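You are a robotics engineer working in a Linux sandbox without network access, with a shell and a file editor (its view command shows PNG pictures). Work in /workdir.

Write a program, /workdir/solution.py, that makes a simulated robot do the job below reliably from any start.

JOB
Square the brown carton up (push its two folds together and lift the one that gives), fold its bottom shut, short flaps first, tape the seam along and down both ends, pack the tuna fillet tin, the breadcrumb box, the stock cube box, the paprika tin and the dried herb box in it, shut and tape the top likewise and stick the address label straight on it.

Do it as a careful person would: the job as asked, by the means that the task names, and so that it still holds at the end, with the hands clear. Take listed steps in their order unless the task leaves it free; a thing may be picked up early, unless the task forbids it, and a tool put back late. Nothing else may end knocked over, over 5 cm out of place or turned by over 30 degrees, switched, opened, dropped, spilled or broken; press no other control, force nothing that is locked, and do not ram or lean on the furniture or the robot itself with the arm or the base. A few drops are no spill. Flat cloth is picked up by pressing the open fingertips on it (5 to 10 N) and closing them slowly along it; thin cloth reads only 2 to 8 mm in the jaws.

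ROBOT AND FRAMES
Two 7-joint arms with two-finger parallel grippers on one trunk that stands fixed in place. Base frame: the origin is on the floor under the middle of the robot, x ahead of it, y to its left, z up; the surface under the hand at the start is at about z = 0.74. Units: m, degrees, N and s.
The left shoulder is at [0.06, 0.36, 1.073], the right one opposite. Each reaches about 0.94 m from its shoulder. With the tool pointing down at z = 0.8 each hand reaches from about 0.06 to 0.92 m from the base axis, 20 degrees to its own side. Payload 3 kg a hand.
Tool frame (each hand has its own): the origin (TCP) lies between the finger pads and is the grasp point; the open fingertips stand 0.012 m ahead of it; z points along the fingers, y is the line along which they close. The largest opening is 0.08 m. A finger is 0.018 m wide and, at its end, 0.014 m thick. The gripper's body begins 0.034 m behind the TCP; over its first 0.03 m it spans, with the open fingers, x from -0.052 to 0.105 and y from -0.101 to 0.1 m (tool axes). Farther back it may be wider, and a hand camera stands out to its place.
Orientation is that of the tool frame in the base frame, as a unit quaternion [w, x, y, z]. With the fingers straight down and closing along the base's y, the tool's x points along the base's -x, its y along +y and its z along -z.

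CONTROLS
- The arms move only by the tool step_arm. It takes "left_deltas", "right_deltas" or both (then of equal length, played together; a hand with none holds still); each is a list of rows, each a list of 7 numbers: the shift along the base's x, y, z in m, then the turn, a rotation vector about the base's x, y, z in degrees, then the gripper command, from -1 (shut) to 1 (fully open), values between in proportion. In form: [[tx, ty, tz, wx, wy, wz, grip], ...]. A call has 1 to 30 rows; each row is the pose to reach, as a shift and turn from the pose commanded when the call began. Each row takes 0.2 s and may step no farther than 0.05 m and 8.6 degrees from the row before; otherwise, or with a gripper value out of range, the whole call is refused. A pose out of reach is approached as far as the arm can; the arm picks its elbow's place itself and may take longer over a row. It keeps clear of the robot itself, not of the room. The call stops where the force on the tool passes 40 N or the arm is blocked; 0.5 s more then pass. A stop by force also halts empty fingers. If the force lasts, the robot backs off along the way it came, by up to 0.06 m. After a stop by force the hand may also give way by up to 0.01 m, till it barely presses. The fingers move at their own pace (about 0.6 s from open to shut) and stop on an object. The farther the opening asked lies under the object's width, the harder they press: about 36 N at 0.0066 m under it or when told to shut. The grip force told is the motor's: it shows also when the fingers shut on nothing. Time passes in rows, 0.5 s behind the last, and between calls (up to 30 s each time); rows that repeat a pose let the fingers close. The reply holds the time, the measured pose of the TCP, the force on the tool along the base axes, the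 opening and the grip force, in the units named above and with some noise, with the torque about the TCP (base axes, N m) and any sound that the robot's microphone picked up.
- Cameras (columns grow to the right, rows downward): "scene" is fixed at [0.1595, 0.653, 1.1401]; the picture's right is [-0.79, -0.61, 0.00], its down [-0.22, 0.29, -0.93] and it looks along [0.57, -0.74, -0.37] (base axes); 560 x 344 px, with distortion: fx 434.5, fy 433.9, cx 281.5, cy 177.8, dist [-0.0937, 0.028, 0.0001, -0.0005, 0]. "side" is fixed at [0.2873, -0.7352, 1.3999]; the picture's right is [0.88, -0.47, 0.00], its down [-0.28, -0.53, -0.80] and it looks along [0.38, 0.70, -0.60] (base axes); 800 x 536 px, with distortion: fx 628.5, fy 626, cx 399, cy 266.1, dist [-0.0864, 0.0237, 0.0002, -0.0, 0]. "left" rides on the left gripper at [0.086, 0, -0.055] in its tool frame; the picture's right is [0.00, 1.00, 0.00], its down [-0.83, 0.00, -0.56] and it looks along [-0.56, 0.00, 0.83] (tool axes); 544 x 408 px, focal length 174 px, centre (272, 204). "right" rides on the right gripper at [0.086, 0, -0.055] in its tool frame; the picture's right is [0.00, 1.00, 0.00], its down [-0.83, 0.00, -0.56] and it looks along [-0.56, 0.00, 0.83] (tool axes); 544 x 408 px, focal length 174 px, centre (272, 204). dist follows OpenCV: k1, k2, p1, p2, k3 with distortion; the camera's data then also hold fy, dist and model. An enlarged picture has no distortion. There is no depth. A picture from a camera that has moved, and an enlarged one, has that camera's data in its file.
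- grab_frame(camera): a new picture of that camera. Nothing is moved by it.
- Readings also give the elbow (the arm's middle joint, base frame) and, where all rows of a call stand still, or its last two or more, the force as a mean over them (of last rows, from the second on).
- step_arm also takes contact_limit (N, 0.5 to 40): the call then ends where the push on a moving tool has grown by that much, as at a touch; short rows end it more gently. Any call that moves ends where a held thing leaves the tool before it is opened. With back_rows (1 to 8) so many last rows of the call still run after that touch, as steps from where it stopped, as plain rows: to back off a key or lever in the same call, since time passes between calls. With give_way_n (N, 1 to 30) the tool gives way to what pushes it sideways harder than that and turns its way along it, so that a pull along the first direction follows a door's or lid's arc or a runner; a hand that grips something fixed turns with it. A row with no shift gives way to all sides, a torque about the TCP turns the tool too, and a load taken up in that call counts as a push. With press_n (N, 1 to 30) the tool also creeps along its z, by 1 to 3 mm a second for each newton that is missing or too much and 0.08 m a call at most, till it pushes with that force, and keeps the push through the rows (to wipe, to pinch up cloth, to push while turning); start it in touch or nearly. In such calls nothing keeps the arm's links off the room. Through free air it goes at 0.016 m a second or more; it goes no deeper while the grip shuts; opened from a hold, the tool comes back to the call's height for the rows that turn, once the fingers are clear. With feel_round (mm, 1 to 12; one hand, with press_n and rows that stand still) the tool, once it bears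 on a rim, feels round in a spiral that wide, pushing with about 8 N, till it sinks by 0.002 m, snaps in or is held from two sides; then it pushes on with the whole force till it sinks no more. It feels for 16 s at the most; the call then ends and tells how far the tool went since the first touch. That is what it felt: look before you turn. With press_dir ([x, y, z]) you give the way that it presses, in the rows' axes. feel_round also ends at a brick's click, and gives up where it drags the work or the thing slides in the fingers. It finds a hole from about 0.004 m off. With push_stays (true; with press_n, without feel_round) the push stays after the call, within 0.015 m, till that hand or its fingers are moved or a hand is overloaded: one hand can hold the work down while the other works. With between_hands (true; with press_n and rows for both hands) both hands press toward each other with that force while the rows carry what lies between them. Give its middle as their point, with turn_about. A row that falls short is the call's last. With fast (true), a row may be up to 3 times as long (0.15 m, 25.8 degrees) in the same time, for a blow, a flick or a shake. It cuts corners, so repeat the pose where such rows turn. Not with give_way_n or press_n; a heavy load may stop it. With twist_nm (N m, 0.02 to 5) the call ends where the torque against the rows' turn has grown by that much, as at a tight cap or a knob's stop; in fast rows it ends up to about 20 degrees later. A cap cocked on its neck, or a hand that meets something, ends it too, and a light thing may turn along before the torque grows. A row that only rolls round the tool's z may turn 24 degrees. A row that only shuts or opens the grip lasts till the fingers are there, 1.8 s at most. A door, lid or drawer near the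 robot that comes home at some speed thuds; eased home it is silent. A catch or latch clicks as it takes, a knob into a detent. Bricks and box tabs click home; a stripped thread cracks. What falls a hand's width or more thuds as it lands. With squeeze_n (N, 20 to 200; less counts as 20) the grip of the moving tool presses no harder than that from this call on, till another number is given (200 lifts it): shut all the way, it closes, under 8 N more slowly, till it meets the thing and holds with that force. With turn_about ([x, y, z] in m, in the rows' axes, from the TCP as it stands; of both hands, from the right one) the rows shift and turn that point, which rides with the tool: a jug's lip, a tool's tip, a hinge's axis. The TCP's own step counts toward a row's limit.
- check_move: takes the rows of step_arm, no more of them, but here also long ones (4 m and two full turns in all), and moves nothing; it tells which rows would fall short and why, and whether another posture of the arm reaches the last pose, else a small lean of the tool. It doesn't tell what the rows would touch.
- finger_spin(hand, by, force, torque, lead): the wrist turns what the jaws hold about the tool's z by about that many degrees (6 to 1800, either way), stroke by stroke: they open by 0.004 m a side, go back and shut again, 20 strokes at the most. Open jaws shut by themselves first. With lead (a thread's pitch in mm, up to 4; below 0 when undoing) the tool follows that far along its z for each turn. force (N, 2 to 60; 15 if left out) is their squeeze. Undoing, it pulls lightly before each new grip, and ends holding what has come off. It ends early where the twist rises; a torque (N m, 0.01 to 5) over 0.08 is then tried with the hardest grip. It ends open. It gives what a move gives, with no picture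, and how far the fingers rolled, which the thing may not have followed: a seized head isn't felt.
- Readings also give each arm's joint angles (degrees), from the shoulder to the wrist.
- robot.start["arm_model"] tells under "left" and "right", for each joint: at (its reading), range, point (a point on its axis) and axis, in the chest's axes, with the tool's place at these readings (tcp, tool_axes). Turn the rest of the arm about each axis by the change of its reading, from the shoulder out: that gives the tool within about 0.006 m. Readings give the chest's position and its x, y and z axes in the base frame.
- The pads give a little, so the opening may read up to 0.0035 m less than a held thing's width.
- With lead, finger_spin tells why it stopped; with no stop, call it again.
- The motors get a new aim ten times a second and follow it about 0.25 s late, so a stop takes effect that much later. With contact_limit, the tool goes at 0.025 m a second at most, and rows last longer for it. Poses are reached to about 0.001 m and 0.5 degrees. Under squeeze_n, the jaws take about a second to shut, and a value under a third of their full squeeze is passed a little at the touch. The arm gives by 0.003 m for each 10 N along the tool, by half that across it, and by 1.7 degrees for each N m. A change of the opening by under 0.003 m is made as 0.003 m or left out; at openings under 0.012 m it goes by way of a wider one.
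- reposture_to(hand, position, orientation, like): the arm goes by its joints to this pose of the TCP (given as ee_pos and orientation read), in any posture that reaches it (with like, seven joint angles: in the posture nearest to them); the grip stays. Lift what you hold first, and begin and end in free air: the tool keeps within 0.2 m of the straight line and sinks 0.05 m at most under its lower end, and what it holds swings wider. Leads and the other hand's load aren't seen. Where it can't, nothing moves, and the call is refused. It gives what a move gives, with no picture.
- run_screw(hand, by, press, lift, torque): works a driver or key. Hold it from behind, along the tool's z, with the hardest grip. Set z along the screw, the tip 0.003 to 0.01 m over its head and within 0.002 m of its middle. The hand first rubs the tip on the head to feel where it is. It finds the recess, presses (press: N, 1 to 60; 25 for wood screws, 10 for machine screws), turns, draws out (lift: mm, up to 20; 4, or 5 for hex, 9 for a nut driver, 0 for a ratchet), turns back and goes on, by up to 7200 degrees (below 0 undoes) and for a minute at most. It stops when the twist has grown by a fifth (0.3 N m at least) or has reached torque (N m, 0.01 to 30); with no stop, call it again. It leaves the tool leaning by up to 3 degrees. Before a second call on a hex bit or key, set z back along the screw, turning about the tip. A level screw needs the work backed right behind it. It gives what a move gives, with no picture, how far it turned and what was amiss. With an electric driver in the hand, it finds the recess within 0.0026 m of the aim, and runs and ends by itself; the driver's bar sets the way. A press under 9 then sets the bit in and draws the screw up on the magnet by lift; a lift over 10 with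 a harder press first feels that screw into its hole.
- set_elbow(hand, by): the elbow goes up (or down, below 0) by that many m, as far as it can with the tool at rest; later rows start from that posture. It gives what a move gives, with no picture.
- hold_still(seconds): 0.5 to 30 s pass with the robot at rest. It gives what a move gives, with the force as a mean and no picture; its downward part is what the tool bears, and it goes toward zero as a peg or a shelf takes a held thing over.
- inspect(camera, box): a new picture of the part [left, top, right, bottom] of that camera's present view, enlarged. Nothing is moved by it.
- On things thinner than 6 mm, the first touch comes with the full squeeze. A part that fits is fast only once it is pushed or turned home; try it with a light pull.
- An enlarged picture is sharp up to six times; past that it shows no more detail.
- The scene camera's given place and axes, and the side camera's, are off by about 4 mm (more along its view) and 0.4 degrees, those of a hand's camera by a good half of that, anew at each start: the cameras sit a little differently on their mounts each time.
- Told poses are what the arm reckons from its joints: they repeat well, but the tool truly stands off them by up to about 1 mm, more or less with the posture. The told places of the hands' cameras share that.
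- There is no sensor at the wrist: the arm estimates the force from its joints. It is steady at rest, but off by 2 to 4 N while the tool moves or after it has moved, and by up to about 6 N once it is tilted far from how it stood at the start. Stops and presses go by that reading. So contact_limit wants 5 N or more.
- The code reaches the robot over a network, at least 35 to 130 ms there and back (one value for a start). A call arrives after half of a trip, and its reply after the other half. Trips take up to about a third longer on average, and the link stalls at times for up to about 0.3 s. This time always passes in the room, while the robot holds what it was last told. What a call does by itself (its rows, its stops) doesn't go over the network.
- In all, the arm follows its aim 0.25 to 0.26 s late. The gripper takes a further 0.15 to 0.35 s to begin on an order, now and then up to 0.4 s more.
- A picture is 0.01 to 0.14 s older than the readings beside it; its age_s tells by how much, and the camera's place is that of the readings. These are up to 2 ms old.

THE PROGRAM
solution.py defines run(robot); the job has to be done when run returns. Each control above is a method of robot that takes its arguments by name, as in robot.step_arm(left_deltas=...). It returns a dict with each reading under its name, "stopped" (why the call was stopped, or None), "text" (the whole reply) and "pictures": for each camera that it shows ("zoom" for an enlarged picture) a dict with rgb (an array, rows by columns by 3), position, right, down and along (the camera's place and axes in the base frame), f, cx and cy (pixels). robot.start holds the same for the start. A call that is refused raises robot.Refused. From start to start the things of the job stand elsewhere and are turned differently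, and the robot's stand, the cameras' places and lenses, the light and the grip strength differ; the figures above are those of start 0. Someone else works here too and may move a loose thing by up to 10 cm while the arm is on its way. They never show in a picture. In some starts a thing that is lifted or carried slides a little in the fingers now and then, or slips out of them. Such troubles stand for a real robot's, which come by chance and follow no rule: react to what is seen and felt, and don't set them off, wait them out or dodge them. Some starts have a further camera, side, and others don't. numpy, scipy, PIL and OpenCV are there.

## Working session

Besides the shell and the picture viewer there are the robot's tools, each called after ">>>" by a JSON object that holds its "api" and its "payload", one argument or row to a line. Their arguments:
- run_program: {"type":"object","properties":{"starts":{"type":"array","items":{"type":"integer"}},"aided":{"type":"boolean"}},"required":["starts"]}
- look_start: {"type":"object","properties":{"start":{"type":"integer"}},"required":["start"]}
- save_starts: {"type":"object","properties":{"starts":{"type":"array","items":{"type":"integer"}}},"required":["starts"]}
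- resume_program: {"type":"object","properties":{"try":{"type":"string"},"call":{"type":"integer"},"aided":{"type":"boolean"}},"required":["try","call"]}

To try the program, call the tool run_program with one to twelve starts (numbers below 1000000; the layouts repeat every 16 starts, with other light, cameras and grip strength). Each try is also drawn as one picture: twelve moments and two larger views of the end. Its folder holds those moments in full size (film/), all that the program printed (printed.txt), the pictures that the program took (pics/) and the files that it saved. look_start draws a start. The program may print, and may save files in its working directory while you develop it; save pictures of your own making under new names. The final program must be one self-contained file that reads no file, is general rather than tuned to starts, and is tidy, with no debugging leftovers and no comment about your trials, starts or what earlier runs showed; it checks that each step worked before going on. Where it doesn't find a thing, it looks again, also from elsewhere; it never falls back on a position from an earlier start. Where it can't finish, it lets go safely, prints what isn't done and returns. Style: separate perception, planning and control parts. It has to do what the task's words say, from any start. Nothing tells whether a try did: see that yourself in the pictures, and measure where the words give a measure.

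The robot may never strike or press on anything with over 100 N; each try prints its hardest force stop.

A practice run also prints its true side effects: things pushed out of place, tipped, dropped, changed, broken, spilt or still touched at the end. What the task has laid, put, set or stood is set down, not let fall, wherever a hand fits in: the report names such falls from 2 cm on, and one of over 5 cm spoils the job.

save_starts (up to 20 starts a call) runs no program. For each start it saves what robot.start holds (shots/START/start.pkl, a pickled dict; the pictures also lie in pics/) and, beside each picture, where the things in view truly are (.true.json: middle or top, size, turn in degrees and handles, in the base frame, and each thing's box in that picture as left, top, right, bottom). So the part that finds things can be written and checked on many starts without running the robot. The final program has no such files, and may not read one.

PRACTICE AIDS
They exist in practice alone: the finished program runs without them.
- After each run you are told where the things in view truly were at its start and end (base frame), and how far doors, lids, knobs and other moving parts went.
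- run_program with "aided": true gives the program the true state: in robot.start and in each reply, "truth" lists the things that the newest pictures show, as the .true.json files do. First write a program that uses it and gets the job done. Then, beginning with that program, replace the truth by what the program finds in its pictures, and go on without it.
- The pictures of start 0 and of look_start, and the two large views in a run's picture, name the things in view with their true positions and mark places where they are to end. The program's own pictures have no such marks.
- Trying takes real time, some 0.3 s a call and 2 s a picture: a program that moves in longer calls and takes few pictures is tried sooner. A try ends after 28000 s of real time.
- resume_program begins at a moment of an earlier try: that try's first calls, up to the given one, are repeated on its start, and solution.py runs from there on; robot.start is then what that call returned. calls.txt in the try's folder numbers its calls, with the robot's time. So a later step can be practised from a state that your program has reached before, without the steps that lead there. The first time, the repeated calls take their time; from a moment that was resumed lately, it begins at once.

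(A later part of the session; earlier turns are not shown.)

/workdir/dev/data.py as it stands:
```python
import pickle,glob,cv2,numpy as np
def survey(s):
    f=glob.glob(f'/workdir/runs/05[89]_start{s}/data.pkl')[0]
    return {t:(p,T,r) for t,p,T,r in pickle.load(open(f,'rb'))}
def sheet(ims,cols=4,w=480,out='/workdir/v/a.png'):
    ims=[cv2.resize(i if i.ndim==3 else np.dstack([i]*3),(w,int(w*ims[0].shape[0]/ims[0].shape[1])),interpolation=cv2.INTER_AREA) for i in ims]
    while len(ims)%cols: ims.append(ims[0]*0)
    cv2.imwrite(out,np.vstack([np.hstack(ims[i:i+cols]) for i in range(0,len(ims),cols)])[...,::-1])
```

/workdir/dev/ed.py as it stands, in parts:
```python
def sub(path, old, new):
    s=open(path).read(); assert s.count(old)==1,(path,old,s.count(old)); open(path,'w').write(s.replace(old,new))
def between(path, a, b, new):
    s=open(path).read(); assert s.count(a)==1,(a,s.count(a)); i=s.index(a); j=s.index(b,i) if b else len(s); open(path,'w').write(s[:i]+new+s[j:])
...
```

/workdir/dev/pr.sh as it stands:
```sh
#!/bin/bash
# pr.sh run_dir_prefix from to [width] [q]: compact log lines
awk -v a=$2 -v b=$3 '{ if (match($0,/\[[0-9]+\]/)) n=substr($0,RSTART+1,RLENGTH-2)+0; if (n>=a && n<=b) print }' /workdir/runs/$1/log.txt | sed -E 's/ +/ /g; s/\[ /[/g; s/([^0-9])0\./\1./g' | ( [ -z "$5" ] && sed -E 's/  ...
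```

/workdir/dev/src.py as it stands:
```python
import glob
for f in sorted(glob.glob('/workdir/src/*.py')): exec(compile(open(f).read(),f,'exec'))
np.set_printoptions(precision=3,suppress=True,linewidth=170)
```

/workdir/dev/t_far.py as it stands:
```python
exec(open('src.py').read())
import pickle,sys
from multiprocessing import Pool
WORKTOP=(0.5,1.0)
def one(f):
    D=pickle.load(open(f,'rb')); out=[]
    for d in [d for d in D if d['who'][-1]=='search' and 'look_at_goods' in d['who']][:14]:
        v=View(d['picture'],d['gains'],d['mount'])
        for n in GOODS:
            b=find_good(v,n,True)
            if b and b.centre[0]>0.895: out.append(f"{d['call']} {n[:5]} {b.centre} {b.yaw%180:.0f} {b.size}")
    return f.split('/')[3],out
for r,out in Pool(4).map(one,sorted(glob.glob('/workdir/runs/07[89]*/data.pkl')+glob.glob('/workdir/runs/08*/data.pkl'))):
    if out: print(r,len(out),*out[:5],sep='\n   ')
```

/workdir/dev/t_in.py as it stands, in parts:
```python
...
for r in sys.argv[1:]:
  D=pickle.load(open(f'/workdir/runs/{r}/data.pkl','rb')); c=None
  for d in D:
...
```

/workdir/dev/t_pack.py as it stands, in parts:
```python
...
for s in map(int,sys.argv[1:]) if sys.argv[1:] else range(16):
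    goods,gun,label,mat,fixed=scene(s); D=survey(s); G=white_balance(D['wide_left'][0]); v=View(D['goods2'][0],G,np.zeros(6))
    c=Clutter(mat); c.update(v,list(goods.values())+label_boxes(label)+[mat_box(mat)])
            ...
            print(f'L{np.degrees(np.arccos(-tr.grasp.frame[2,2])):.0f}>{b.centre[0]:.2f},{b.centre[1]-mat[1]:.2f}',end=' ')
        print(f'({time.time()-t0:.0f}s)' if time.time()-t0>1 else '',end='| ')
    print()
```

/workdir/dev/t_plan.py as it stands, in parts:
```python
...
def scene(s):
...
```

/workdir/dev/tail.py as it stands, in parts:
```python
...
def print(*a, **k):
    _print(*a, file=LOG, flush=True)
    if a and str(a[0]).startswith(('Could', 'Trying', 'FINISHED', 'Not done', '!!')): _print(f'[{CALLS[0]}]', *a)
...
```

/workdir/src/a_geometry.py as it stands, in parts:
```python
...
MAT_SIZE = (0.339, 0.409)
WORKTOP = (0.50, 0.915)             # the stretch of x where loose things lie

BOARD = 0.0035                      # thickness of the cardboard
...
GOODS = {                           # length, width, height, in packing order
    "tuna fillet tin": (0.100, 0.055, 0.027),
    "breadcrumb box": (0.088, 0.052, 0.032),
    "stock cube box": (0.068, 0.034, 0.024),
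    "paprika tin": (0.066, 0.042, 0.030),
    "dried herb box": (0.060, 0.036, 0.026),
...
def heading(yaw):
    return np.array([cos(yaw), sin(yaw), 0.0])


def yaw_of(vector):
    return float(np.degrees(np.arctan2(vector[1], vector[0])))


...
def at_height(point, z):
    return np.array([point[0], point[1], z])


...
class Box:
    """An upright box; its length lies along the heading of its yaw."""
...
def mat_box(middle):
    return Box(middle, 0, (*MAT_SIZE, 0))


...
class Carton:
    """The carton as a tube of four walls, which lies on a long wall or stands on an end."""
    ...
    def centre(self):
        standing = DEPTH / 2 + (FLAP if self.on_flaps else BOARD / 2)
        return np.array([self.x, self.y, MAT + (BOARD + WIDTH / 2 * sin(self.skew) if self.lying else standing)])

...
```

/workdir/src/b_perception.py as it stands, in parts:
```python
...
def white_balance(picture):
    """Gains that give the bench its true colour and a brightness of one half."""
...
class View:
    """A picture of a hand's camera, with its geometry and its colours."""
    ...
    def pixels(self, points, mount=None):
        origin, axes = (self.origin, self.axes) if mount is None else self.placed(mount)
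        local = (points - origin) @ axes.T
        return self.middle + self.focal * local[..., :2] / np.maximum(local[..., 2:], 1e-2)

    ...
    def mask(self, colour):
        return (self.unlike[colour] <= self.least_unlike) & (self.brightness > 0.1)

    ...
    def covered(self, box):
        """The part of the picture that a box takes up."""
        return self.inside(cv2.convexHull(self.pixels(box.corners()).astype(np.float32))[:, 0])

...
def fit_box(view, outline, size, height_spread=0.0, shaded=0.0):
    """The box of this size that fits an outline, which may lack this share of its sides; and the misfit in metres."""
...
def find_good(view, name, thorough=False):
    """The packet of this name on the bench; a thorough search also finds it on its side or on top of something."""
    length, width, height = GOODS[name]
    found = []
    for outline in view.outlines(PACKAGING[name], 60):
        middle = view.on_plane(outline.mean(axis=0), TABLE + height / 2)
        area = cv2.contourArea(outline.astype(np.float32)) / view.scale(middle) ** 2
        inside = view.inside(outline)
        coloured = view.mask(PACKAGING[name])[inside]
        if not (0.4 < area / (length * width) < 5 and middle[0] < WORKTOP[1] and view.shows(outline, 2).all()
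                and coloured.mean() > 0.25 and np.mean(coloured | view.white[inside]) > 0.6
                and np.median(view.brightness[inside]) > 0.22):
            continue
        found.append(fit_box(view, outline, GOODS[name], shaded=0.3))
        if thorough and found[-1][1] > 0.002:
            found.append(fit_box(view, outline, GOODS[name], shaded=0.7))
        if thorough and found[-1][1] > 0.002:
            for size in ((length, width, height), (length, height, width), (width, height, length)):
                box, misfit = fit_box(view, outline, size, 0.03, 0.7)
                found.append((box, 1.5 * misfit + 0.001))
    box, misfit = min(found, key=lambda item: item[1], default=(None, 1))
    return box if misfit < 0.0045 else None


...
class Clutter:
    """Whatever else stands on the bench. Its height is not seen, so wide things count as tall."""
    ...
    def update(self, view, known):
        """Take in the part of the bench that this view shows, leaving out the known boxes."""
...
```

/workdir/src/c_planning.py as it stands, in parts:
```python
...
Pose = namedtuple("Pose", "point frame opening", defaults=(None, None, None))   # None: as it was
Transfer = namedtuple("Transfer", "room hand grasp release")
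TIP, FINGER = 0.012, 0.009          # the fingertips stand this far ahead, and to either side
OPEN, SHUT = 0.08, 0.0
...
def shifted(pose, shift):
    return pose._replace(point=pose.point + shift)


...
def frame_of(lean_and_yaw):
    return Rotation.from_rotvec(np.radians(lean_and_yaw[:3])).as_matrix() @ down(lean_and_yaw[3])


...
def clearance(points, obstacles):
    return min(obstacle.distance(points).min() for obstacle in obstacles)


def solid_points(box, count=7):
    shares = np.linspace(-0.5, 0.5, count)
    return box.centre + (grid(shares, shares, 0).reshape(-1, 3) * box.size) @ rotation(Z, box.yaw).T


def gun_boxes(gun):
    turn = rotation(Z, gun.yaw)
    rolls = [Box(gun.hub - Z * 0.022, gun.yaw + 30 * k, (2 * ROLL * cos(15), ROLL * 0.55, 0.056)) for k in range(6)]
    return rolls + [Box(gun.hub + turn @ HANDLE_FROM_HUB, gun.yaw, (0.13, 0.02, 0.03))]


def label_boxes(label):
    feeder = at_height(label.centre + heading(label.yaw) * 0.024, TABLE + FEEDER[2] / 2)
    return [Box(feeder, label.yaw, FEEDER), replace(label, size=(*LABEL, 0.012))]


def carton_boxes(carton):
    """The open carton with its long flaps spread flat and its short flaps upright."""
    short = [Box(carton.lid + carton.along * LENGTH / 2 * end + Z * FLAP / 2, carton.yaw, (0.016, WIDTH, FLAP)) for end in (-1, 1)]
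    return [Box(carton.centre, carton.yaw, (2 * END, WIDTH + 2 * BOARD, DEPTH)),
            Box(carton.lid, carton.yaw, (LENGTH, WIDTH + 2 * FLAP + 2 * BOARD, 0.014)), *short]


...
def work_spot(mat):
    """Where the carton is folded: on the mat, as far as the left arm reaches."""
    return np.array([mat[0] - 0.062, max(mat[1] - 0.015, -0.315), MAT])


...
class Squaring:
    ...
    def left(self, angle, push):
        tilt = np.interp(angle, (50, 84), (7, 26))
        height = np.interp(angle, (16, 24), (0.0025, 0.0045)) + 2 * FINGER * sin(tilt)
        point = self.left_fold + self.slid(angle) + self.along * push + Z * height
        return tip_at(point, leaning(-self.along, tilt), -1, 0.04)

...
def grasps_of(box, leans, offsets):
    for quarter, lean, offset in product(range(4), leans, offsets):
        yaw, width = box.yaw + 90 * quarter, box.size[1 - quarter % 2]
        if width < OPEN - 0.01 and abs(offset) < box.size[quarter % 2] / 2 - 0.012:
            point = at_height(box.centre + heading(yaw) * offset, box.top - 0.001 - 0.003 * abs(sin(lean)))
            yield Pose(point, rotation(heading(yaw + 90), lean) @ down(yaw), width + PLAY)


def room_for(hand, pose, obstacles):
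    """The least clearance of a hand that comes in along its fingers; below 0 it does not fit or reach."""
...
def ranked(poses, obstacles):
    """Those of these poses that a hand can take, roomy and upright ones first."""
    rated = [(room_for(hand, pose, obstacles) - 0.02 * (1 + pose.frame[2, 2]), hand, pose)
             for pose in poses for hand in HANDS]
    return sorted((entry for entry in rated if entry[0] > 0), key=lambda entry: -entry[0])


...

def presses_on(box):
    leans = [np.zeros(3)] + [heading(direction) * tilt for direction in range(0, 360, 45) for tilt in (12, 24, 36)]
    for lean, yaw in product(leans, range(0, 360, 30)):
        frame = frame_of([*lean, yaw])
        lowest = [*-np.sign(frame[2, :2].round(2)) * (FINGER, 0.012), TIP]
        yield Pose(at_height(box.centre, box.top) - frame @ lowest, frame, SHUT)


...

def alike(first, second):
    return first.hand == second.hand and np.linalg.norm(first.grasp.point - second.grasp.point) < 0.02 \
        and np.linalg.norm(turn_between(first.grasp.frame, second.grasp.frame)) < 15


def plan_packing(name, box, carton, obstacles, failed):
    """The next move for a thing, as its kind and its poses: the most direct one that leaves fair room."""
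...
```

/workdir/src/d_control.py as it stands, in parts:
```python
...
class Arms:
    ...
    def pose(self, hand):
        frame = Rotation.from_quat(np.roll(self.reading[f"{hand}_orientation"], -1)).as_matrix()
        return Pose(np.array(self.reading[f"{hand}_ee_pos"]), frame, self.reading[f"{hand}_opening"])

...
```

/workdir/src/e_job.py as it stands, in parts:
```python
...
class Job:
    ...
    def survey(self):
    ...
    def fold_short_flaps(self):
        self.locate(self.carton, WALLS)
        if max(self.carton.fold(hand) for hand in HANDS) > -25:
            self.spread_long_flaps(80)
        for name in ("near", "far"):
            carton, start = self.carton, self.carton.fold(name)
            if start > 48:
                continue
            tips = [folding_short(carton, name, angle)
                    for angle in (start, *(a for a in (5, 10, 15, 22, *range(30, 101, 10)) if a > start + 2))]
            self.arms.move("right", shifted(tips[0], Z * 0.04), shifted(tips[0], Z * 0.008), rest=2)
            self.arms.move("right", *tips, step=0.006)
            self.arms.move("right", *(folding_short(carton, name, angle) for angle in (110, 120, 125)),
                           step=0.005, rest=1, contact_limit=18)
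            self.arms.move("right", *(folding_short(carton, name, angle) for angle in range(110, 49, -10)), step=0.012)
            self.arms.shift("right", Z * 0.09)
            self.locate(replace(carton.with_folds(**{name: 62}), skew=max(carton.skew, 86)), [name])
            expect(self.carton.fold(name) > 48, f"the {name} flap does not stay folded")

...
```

```bash
cd /workdir/dev; cat > t_far2.py <<'EOF'
exec(open('src.py').read())
import pickle,sys
from data import sheet
WORKTOP=(0.5,1.0); ims=[]
for r,c,n in (('083_start110',241,1),('083_start100',267,1),('082_start99',261,1),('078_start3',322,1),('083_start107',235,1),('083_start107',237,1),('083_start108',263,2),('078_start3',300,4)):
    D=pickle.load(open(f'/workdir/runs/{r}/data.pkl','rb')); d=[d for d in D if d['call']>=c and d['who'][-1]=='search'][0]
    v=View(d['picture'],d['gains'],d['mount']); b=find_good(v,list(GOODS)[n],True); p=v.pixels(b.centre).astype(int)
    im=np.pad(d['picture']['rgb'],((100,100),(100,100),(0,0)))[p[1]:p[1]+200,p[0]:p[0]+200]; ims.append(im)
    ring=v.covered(replace(b,size=tuple(np.add(b.size,(0.08,0.08,0)))))&~v.covered(b)
    print(r,v.shape,[round(float(m[ring].mean()),2) for m in (v.mask('brown'),v.mask('grey'),v.white,v.mask('grey')&(v.brightness>0.35))])
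sheet(ims,4,300)
EOF
python t_far2.py
```

```text
083_start110 (408, 544) [0.24, 0.63, 0.57, 0.58]
083_start100 (408, 544) [0.27, 0.62, 0.47, 0.5]
082_start99 (408, 544) [0.22, 0.61, 0.55, 0.56]
078_start3 (408, 544) [0.41, 0.49, 0.42, 0.46]
083_start107 (408, 544) [0.79, 0.09, 0.05, 0.06]
083_start107 (408, 544) [0.72, 0.16, 0.1, 0.12]
083_start108 (408, 544) [0.64, 0.21, 0.17, 0.18]
078_start3 (408, 544) [0.47, 0.1, 0.06, 0.1]
```

View /workdir/v/a.png

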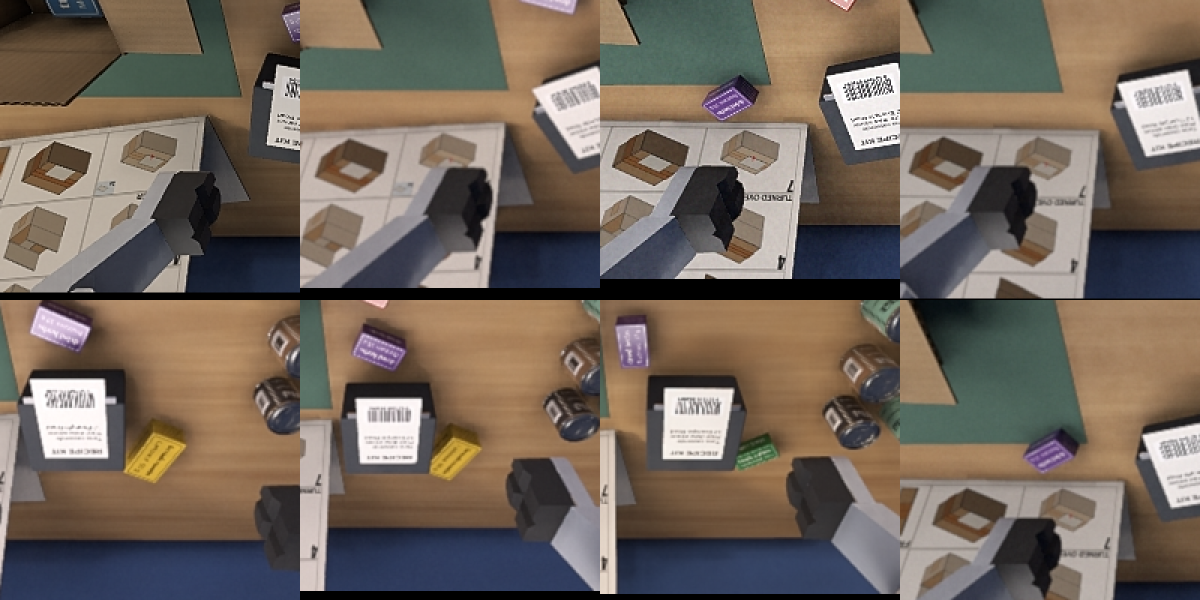

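```bash
cd /workdir && cat > /tmp/e.py <<'EOF'
exec(open('/workdir/dev/ed.py').read())
sub(A,'''WORKTOP = (0.50, 0.915)             # the stretch of x where loose things lie
''','''CARD_ROW, BACK_EDGE = 0.90, 1.02    # along x: where instruction cards begin, and where loose things end
''')
sub(B,"middle[0] < WORKTOP[1] and","middle[0] < BACK_EDGE and")
sub(B,'''            continue
        found.append(fit_box(view, outline, GOODS[name], shaded=0.3))
''','''            continue
        surround = view.covered(Box(middle, 0, (0.14, 0.14, height))) & ~inside
        if middle[0] > CARD_ROW and view.mask("grey")[surround].mean() > 0.35:      # a drawing on a card
            continue
        found.append(fit_box(view, outline, GOODS[name], shaded=0.3))
''')
sub(C,"0.02 * (1 + pose.frame[2, 2]), hand, pose)","0.02 * min(1 + pose.frame[2, 2], 0.2), hand, pose)")
between(C,"def presses_on(box):","def alike(first",'''def presses_at(spots, leans):
    """Shut fingertips on these spots, the hand leaning by these rotation vectors."""
    for lean, yaw in product(leans, range(0, 360, 30)):
        frame = frame_of([*lean, yaw])
        lowest = [*-np.sign(frame[2, :2].round(2)) * (FINGER, 0.012), TIP]
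        yield from (Pose(spot - frame @ lowest, frame, SHUT) for spot in spots)


def presses_on(box, obstacles):
    """Presses on the middle of a thing's top or, where there is no room for those, on its near rim from afar."""
    middle = at_height(box.centre, box.top)
    leans = [np.zeros(3)] + [heading(direction) * tilt for direction in range(0, 360, 45) for tilt in (12, 24, 36)]
    presses = ranked(presses_at([middle], leans), obstacles)
    if not presses or presses[0][0] < 0.004:
        rim = solid_points(replace(box, centre=middle, size=tuple(np.subtract(box.size, 0.022))), 3)
        leans = [heading(direction) * tilt for direction in range(-150, -29, 15) for tilt in (20, 30, 40, 50, 60)]
        presses += ranked(presses_at(rim[np.argsort(rim[:, 0])[[0, 1, 4]]], leans), obstacles)
    return sorted(presses, key=lambda entry: -entry[0])[:12]


def drags(box, obstacles):
    """Ways to slide a thing, under the fingertips, to where it can be grasped, or at least toward the robot."""
    presses = presses_on(box, obstacles)
    least = min(clearance(solid_points(box), obstacles) - 0.002, 0.006)
    for distance, direction in product((0.025, 0.05, 0.08), range(0, 360, 30)) if presses else ():
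        path = np.outer(np.linspace(0.25, 1, 4), heading(direction) * distance)
        goal = replace(box, centre=box.centre + path[-1])
        if goal.centre[0] > 0.54 and clearance(solid_points(box) + path[:, None], obstacles) > least:
            onward = max([-0.04 * path[-1, 0]] + [room for room, _, _ in ranked(grasps_of(goal, (0, 18, -18), (0,)), obstacles)])
            for room, hand, press in presses if onward > 0 else ():
                rooms = [room, onward] + [room_for(hand, shifted(press, shift), obstacles) for shift in path[1::2]]
                yield Transfer(min(rooms), hand, press, shifted(press, path[-1]))


''')
EOF
python /tmp/e.py; cat dev/ed.py; cd dev; sed -i '/^WORKTOP/d' t_far.py; sed -i 's/Pool(4)/Pool(2)/' t_far.py; timeout 500 python t_far.py; cat t_plan.py
```

```text
def sub(path, old, new):
    s=open(path).read(); assert s.count(old)==1,(path,old,s.count(old)); open(path,'w').write(s.replace(old,new))
def between(path, a, b, new):
    s=open(path).read(); assert s.count(a)==1,(a,s.count(a)); i=s.index(a); j=s.index(b,i) if b else len(s); open(path,'w').write(s[:i]+new+s[j:])
A,B,C,D,E=['/workdir/src/'+n for n in ('a_geometry.py','b_perception.py','c_planning.py','d_control.py','e_job.py')]
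083_start107
   11
   235 bread [0.951 0.055 0.756] 148 (0.088, 0.052, 0.032)
   237 bread [0.95  0.059 0.756] 158 (0.088, 0.052, 0.032)
   239 bread [0.952 0.057 0.756] 152 (0.088, 0.052, 0.032)
   241 bread [0.951 0.057 0.756] 154 (0.088, 0.052, 0.032)
   255 bread [0.952 0.056 0.756] 151 (0.088, 0.052, 0.032)
083_start108
   9
   261 stock [0.932 0.093 0.752] 120 (0.068, 0.034, 0.024)
   263 stock [0.932 0.094 0.752] 125 (0.068, 0.034, 0.024)
   265 stock [0.931 0.097 0.752] 123 (0.068, 0.034, 0.024)
   267 stock [0.93  0.097 0.752] 128 (0.068, 0.034, 0.024)
   281 stock [0.933 0.093 0.752] 121 (0.068, 0.034, 0.024)
from data import *
from layouts import things
from src import *
import time,sys
def scene(s):
    D=survey(s); T=things(s)
    for t in D:
        for x in D[t][1].values(): T.setdefault(x['name'],x)
    goods={n:Box(np.array(T[n]['centre']),T[n]['yaw'],GOODS[n]) for n in GOODS}
    t=T['red tape gun']; gun=Gun(at_height(t['centre'],GUN_TOP)+rotation(Z,t['yaw'])@[0.04,0.009,0],t['yaw'])
    t=T['address label']; label=Box(np.array(t['centre']),t['yaw']+90,(*LABEL,0.001))
    mat=np.array([0.697,-0.18+{0:0,8:0,4:-.05,11:-.15,12:-.15,14:-.2}.get(s,-.1),MAT])
    fixed=gun_boxes(gun)+label_boxes(label)+[Box(np.array([0.65,mat[1]+0.63,0.768]),0,(0.15,0.22,0.056)),Box(np.array([0.97,mat[1],0.76]),0,(0.15,0.4,0.04)),Box(np.array([1.02,mat[1],0.8]),0,(0.15,0.4,0.12))]
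    return goods,gun,label,mat,fixed
if __name__=='__main__':
  for s in map(int,sys.argv[1:]) if sys.argv[1:] else range(16):
    goods,gun,label,mat,fixed=scene(s); ob=fixed+list(goods.values()); t0=time.time()
    flat,slide=plan_squaring(mat,ob); p=Squaring(flat,slide)
    cl=lambda poses:round(1000*clearance(np.concatenate([hand_points(q) for q in poses]),ob))
    rc=lambda h,poses:round(1000*min(spare_reach(h,q) for q in poses))
    print(s,'flat',round(flat.x,3),round(flat.y-mat[1],3),slide,'clear L',cl([p.left(2,-0.012)]),cl([p.left(a,0) for a in p.ANGLES]),'R',cl([p.right(2,-0.012)]),'reach',rc('left',[p.left(a,0) for a in p.ANGLES]),round(time.time()-t0,1),end=' | ')
    w=work_spot(mat); up=Carton(w[0],w[1],0,92.5); bt=Carton(w[0],w[1],0,87.5,on_flaps=True)
    q=[clamping(up.centre+X*0.04+Z*0.026,0,10,g) for g in(0,0.012)]+[clamping(up.centre+Z*0.105,0,-80,0.015)]
    print('clamp',[cl([x[h] for x in q]) for h in HANDS],'spread',[cl([spreading(up,h,a,0.05) for a in(90,130,165)]) for h in HANDS],'long',[cl([shifted(folding_long(up,h,-111),Y*SIDE[h]*0.03)]) for h in HANDS],
      'reach',rc('left',[shifted(spreading(bt,'left',0,0.058,0.012),Z*0.04)]),rc('left',[folding_long(bt,'left',90),on_lid(bt,0.02,0.055,0)]),rc('left',[clamping(np.array([w[0]+0.04,w[1],z]),0,r,0)['left'] for z,r in((0.815,10),(0.94,-50),(0.94,10),(0.94,40),(0.93,-80))]))
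    left=dict(goods); print('    ',end='')
    for n in GOODS:
        b=left.pop(n); ob=fixed+list(left.values())+carton_boxes(up); t0=time.time()
        room,tr=plan_packing(n,b,up,ob); o=f'{n[:4]} {room*1000:.0f}'
        if tr: o+=tr.hand[0]
        if room<0.004:
            room,tr=plan_relay(n,b,up,ob,mat); o+=f' RELAY {room*1000:.0f}'
            if tr: o+=f'{tr.hand[0]} lean{np.degrees(np.arccos(-tr.grasp.frame[2,2])):.0f} to {tr.release.point[:2]}'
        print(o,f'({time.time()-t0:.1f}s)',end=' | ')
    print()
```

```bash
cd /workdir/dev; cat > t_nudge.py <<'EOF'
from t_plan import *
from multiprocessing import Pool
def chain(n,b,up,ob):
    out=[]
    for k in range(6):
        kind,tr=plan_packing(n,b,up,ob+carton_boxes(up),[])
        if not tr:
            if 'shove' in out: return False,out
            out.append('shove'); up=replace(up,y=up.y-0.1); continue
        out.append(f'{kind}{tr.room*1000:.0f}{tr.hand[0]}L{np.degrees(np.arccos(-tr.grasp.frame[2,2])):.0f}')
        if kind=='pack': return True,out
        turn=tr.release.frame@tr.grasp.frame.T
        b=Box(tr.release.point+turn@(b.centre-tr.grasp.point),b.yaw+yaw_of(turn[:,0]),b.size)
    return False,out
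def layout(s):
    goods,gun,label,mat,fixed=scene(s); D=survey(s); G=white_balance(D['wide_left'][0]); v=View(D['goods2'][0],G,np.zeros(6))
    c=Clutter(mat); c.update(v,list(goods.values())+label_boxes(label)+[mat_box(mat)])
    w=work_spot(mat); up=Carton(w[0],w[1],0,92.5); left=dict(goods); rng=np.random.default_rng(s+100*int(sys.argv[2])); res=[]
    card=Box(np.array([0.99,mat[1],0.76]),0,(0.18,0.42,0.04))
    for n in GOODS:
        b=left.pop(n); ob=[c,card]+gun_boxes(gun)+label_boxes(label)+list(left.values()); k=0
        for _ in range(60):
            nb=replace(b,centre=b.centre+heading(rng.uniform(0,360))*rng.uniform(0.05,0.1))
            if clearance(solid_points(nb),ob+carton_boxes(up)[:1])<0.003 or solid_points(nb)[:,0].min()<0.505: continue
            t0=time.time(); ok,out=chain(n,nb,up,ob); res.append(ok)
            print('OK ' if ok else 'BAD',s,n[:5],np.round(nb.centre[:2]-[0,mat[1]],3).tolist(),round(nb.yaw),*out,f'{time.time()-t0:.0f}s',flush=True); k+=1
            if k==int(sys.argv[1]): break
    return res
if __name__=='__main__':
    r=sum(Pool(2).map(layout,range(16),1),[]); print('TOTAL',sum(r),len(r))
EOF
OMP_NUM_THREADS=1 nohup python t_nudge.py 3 0 > /tmp/nudge0.txt 2>&1 &
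cd /workdir; sed -n 1,40p dev/kin.py; cat dev/t_q7.py | head -30; dev/pr.sh 083_start110 100 118 150 q | cut -c1-150; dev/pr.sh 083_start110 140 175 150 q | grep -v roll| cut -c1-150
```

```text
import numpy as np, pickle
from lib import *
S0=pickle.load(open('/workdir/shots/0/start.pkl','rb'))
def rodr(a,t):
    K=np.array([[0,-a[2],a[1]],[a[2],0,-a[0]],[-a[1],a[0],0]]); return np.eye(3)+np.sin(t)*K+(1-np.cos(t))*K@K
class Arm:
    def __init__(s,h,start=S0):
        m=start['arm_model'][h]; s.h=h; s.at=np.array(m['at']); s.rng=np.array(m['range']); o=np.array(start['chest position']); C=np.array(start['chest axes']).T
        s.pt=[o+C@np.array(p) for p in m['point']]; s.ax=[unit(C@np.array(a)) for a in m['axis']]
        s.p0=o+C@np.array(m['tcp']); s.R0=C@np.array(m['tool_axes']).T
    def fk(s,q,full=False):
        R=np.eye(3); t=np.zeros(3); P=[];A=[]
        for i in range(7):
            P.append(R@s.pt[i]+t); A.append(R@s.ax[i])
            Q=rodr(s.ax[i],np.radians(q[i]-s.at[i])); t=R@(s.pt[i]-Q@s.pt[i])+t; R=R@Q
        p=R@s.p0+t; Rt=R@s.R0
        return (p,Rt,np.array(P),np.array(A)) if full else (p,Rt)
    def margin(s,q): return np.min(np.minimum(q-s.rng[:,0],s.rng[:,1]-q))
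    def ik(s,p,R,q0,it=60,null=0.0):
        q=np.array(q0,float); mid=s.rng.mean(1); half=(s.rng[:,1]-s.rng[:,0])/2
        for k in range(it):
            pp,RR,P,A=s.fk(q,True)
            e=np.r_[p-pp,0.3*Rot.from_matrix(R@RR.T).as_rotvec()]
            if np.linalg.norm(e)<2e-4 and (null==0 or k>it-10): break
            J=np.vstack([np.cross(A,pp-P).T,0.3*A.T]); n=np.linalg.norm(e)
            if n>0.1: e=e*0.1/n
            Ji=J.T@np.linalg.inv(J@J.T+1e-4*np.eye(6)); dq=Ji@e
            if null and k<it-12:
                g=-((q-mid)/half)**7; dq=dq+(np.eye(7)-Ji@J)@g*null
            q=np.clip(q+np.degrees(dq),s.rng[:,0],s.rng[:,1])
        pp,RR=s.fk(q); return q,np.linalg.norm(p-pp)+0.3*np.linalg.norm(Rot.from_matrix(R@RR.T).as_rotvec())
    def all(s,p,R,n=20,seed=0):
        rg=np.random.default_rng(seed); out=[]
        for i in range(n):
            q0=s.at if i==0 else s.rng[:,0]+(s.rng[:,1]-s.rng[:,0])*(0.1+0.8*rg.random(7))
            q,e=s.ik(p,R,q0,null=0.3)
            if e<1e-3 and not any(np.abs(q-o).max()<15 for o in out): out.append(q)
        return sorted(out,key=lambda q:-s.margin(q))
    def path(s,poses,q0=None,null=0.15):
        q=s.at if q0 is None else q0; out=[]
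import re,glob,kin
exec(open('/workdir/dev/src.py').read())
rows={'left':[],'right':[]}
for f in glob.glob('/workdir/runs/07[6-9]*/log.txt')+glob.glob('/workdir/runs/08*/log.txt'):
    for l in open(f):
        for H,q in re.findall(r' ([LR]) p\[.*?q([-\d,]+)',l):
            h={'L':'left','R':'right'}[H]; q=np.array(q.split(','),float); p,R=kin.ARM[h].fk(q)
            if R[2,2]<-0.5 and l.split()[1] in('pick','put','drag','look_closely','close_in','shows_inside'):
                w=p-0.2104*R[:,2]-SHOULDERS[h]; oy=-SIDE[h]*attitude(h,R)[3]
                rows[h].append([oy+SIDE[h]*yaw_of(w),oy,-SIDE[h]*yaw_of(w),np.hypot(*w[:2]),p[2],np.degrees(np.arccos(-R[2,2])),*q])
np.set_printoptions(precision=2,threshold=100000)
for h in rows:
    a=np.array(rows[h]); a=a[np.argsort(-a[:,-1])]; print(h,len(a)); 
    seen=[]
    for r in list(a[:150])+list(a[-100:]):
        if not any(np.abs(r-s)[[0,2,-1]].max()<5 for s in seen): seen.append(r); print(np.round(r[:3]).astype(int),r[3:5],np.round(r[5:]).astype(int))
 [100] search R p[.659 -.709 1.05 ] F[-2 1 0] o80 g0 q-12,29,-23,84,11,70,-36 
 find_gun [101] Gun(hub=array([.743, -.726, .79 ]), yaw=np.float64(.5415769542781598))
 [102] take_gun R p[.66 -.751 .922] F[-2 -2 -1] o50 g0 q-18,40,-20,84,15,58,-42 
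 find_gun [103] Gun(hub=array([.744, -.725, .79 ]), yaw=np.float64(.6315226394513097))
 [104] take_gun R p[.671 -.751 .817] F[-2 -1 0] o50 g0 q-18,52,-19,81,19,50,-43 
 [105] take_gun R p[.671 -.751 .771] F[-1 -1 0] o50 g0 q-19,56,-17,79,20,47,-43 
 [106] take_gun R p[.671 -.751 .772] F[-1 -1 1] o22 g41 q-19,56,-17,79,20,48,-43 
 [107] take_gun R p[.67 -.751 1.021] F[0 -1 -6] o22 g41 q-18,37,-21,75,13,71,-39 
 [108] lay_tape R p[.6 -.539 1.12 ] F[0 1 -2] o22 g41 q-16,25,-25,89,56,115,18 
 [109] lay_tape R p[.792 -.359 1.119] F[-2 -2 -1] o22 g41 q-13,52,-8,58,89,111,64 
 find_seat [110] [-.416 -.003 . ]
 [111] roll R p[.79 -.326 1.049] F[0 0 1] o22 g41 q-10,54,-9,64,89,108,56 
 [112] roll R p[.783 -.326 1.048] F[1 0 0] o22 g41 q-10,52,-9,67,89,108,55 
 [113] roll R p[.78 -.326 1.049] F[0 0 -1] o22 g41 q-10,52,-9,68,88,108,55 
 [114] roll R p[.779 -.326 1.049] F[1 0 0] o22 g41 q-10,51,-9,68,88,108,55 
 [115] roll R p[.777 -.327 1.049] F[2 0 0] o22 g40 q-10,51,-9,69,88,109,54 
 [116] roll R p[.775 -.326 1.048] F[4 1 1] o22 g41 q-9,50,-9,70,88,109,53 
 [117] roll R p[.774 -.326 1.049] F[5 1 0] o22 g42 q-9,50,-9,70,88,109,52 heard: rip 
 [118] roll R p[.773 -.326 1.062] F[5 -1 -1] o22 g42 q-10,49,-9,71,88,109,53 
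 [158] put_gun_down R p[.388 -.537 1.143] F[2 -1 -1] o22 g42 q-25,8,-30,119,50,134,-7 
 [159] put_gun_down R p[.6 -.54 1.151] F[-2 0 -6] o22 g41 q-6,1,-12,105,0,74,-19 
 find_seat [160] [-1.167 -.004 . ]
 [161] put_gun_down R p[.671 -.75 .787] F[0 0 -4] o22 g40 q-22,55,-14,79,14,49,-40 
 [162] put_gun_down R p[.673 -.751 .772] F[0 0 2] o22 g41 q-22,56,-13,78,15,47,-40 
 [163] put_gun_down R p[.673 -.752 .772] F[-1 0 0] o50 g0 q-22,56,-13,78,15,48,-40 
 [164] put_gun_down R p[.672 -.751 1.05 ] F[0 0 -1] o50 g0 q-21,36,-16,72,10,74,-38 
 [165] seal L p[.654 -.151 1.036] F[-1 -1 -1] o60 g0 q7,39,38,88,24,34,-73 
 [166] search R p[.66 -.71 1.05] F[-1 0 0] o80 g0 q-17,28,-16,83,8,70,-34 
 find_gun [167] Gun(hub=array([.745, -.723, .79 ]), yaw=np.float64(1.4426352126192328))
 [168] locate L p[.635 -.16 1.111] F[1 1 -1] o80 g0 q24,38,24,65,1,66,-49 R p[.635 -.5 1.111] F[-1 -1 1] o80 g0 q-20,10,0,100,19,78,-114 
 [171] locate L p[.635 -.06 1.11 ] F[-1 0 0] o80 g0 q12,24,25,86,7,60,-59 
 LOCATE [171] seen (.6338,-.3246) yaw 1.8 skew 92.9 flaps [90 90 90 89] s.80 | true None
 seam_is_taped [171] True
 [172] looks_taped R p[.52 -.334 1. ] F[-1 1 0] o80 g0 q-12,-10,15,140,3,49,-4 
 end_is_taped [173] True
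 [174] looks_taped R p[.719 -.318 1.06 ] F[-1 0 1] o80 g0 q-10,21,16,93,-6,67,-155 
 [175] looks_taped R p[.747 -.316 1.001] F[-2 1 0] o80 g0 q-11,29,18,89,-10,63,-175 
```

```bash
cd /workdir/dev; python - <<'EOF'
import pickle,glob
T={}
for r in ('080_start0','080_start8','081_start0','081_start8'):
  for d in pickle.load(open(f'/workdir/runs/{r}/data.pkl','rb')):
    for k,t in d['truth'].items():
        c=t.get('centre') or t.get('top')
        if 'carton' not in k and c and c[1]<-0.3: T.setdefault(k,t)
for k,t in T.items(): print(k,{a:t[a] for a in t if a in('centre','size','yaw','tilt','foot_top_z')})
for f in sorted(glob.glob('/workdir/runs/08[023]*/state3.pkl')):
    S=pickle.load(open(f,'rb')); print(f.split('/')[3][4:],(S['gun'][0]-S['mat'])[:2].round(3),round(S['gun'][1]),round(S['gun'][0][1]-S['carton']['y'],3),end=' | ')
EOF
sed -n 40,60p kin.py; cat /tmp/nudge0.txt | grep -c OK; grep BAD /tmp/nudge0.txt
```

```text
red tape gun {'centre': [0.737, -0.535, 0.769], 'size': [0.307, 0.125, 0.058], 'yaw': 0.0, 'tilt': 0, 'foot_top_z': [0.74, 0.798]}
red plug {'centre': [0.576, -0.675, 0.746], 'size': [0.012, 0.012, 0.05], 'yaw': -90.0, 'tilt': 90, 'foot_top_z': [0.74, 0.752]}
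video lamp {'centre': [0.815, -0.735, 0.842], 'size': [0.1, 0.11, 0.205], 'yaw': -90.0, 'tilt': 0, 'foot_top_z': [0.74, 0.945]}
red lead {'centre': [0.678, -0.745, 0.743]}
start0 [ 0.076 -0.345] 1 -0.329 | start10 [ 0.101 -0.335] 3 -0.321 | start13 [ 0.114 -0.34 ] 8 -0.326 | start7 [ 0.11  -0.344] 4 -0.329 | start8 [ 0.13  -0.324] 14 -0.311 | start9 [ 0.113 -0.315] 11 -0.3 | start101 [ 0.026 -0.32 ] 9 -0.304 | start111 [ 0.067 -0.312] 9 -0.298 | start97 [ 0.037 -0.345] 13 -0.33 | start99 [ 0.099 -0.342] 16 -0.327 | start100 [ 0.051 -0.333] 16 -0.319 | start102 [ 0.076 -0.325] 5 -0.309 | start105 [ 0.113 -0.316] 10 -0.301 | start107 [ 0.105 -0.323] 17 -0.338 | start108 [ 0.091 -0.317] 18 -0.331 | start109 [ 0.114 -0.341] 8 -0.326 | start110 [ 0.044 -0.347] 1 -0.412 | start98 [ 0.12  -0.327] 22 -0.311 |         q=s.at if q0 is None else q0; out=[]
        for p,R in poses:
            q,e=s.ik(p,R,q,it=20,null=null); out.append((q,e))
        return out
def interp(wps,v=0.03,w=8):
    out=[wps[0]]
    for (p0,R0),(p1,R1) in zip(wps,wps[1:]):
        d=Rot.from_matrix(R1@R0.T).as_rotvec(); n=max(1,int(np.ceil(max(np.linalg.norm(p1-p0)/v,np.degrees(np.linalg.norm(d))/w))))
        out+=[(p0+(p1-p0)*i/n,Rot.from_rotvec(d*i/n).as_matrix()@R0) for i in range(1,n+1)]
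    return out
ARM={h:Arm(h) for h in('left','right')}
11
```

```bash
cd /workdir/dev; ls ../runs/083_start110/film; python - <<'EOF'
from data import *
import pickle
ims=[cv2.imread('/workdir/start0/pics/000_side.png')[...,::-1]]
D=pickle.load(open('/workdir/runs/083_start110/data.pkl','rb'))
ims+=[d['picture']['rgb'] for d in D if d['call'] in (101,103,110)]
sheet(ims,2,700)
EOF
```

```text
00_0s.png
01_37s.png
02_79s.png
03_110s.png
04_152s.png
05_229s.png
06_319s.png
07_448s.png
08_619s.png
09_727s.png
10_854s.png
11_975s.png
```

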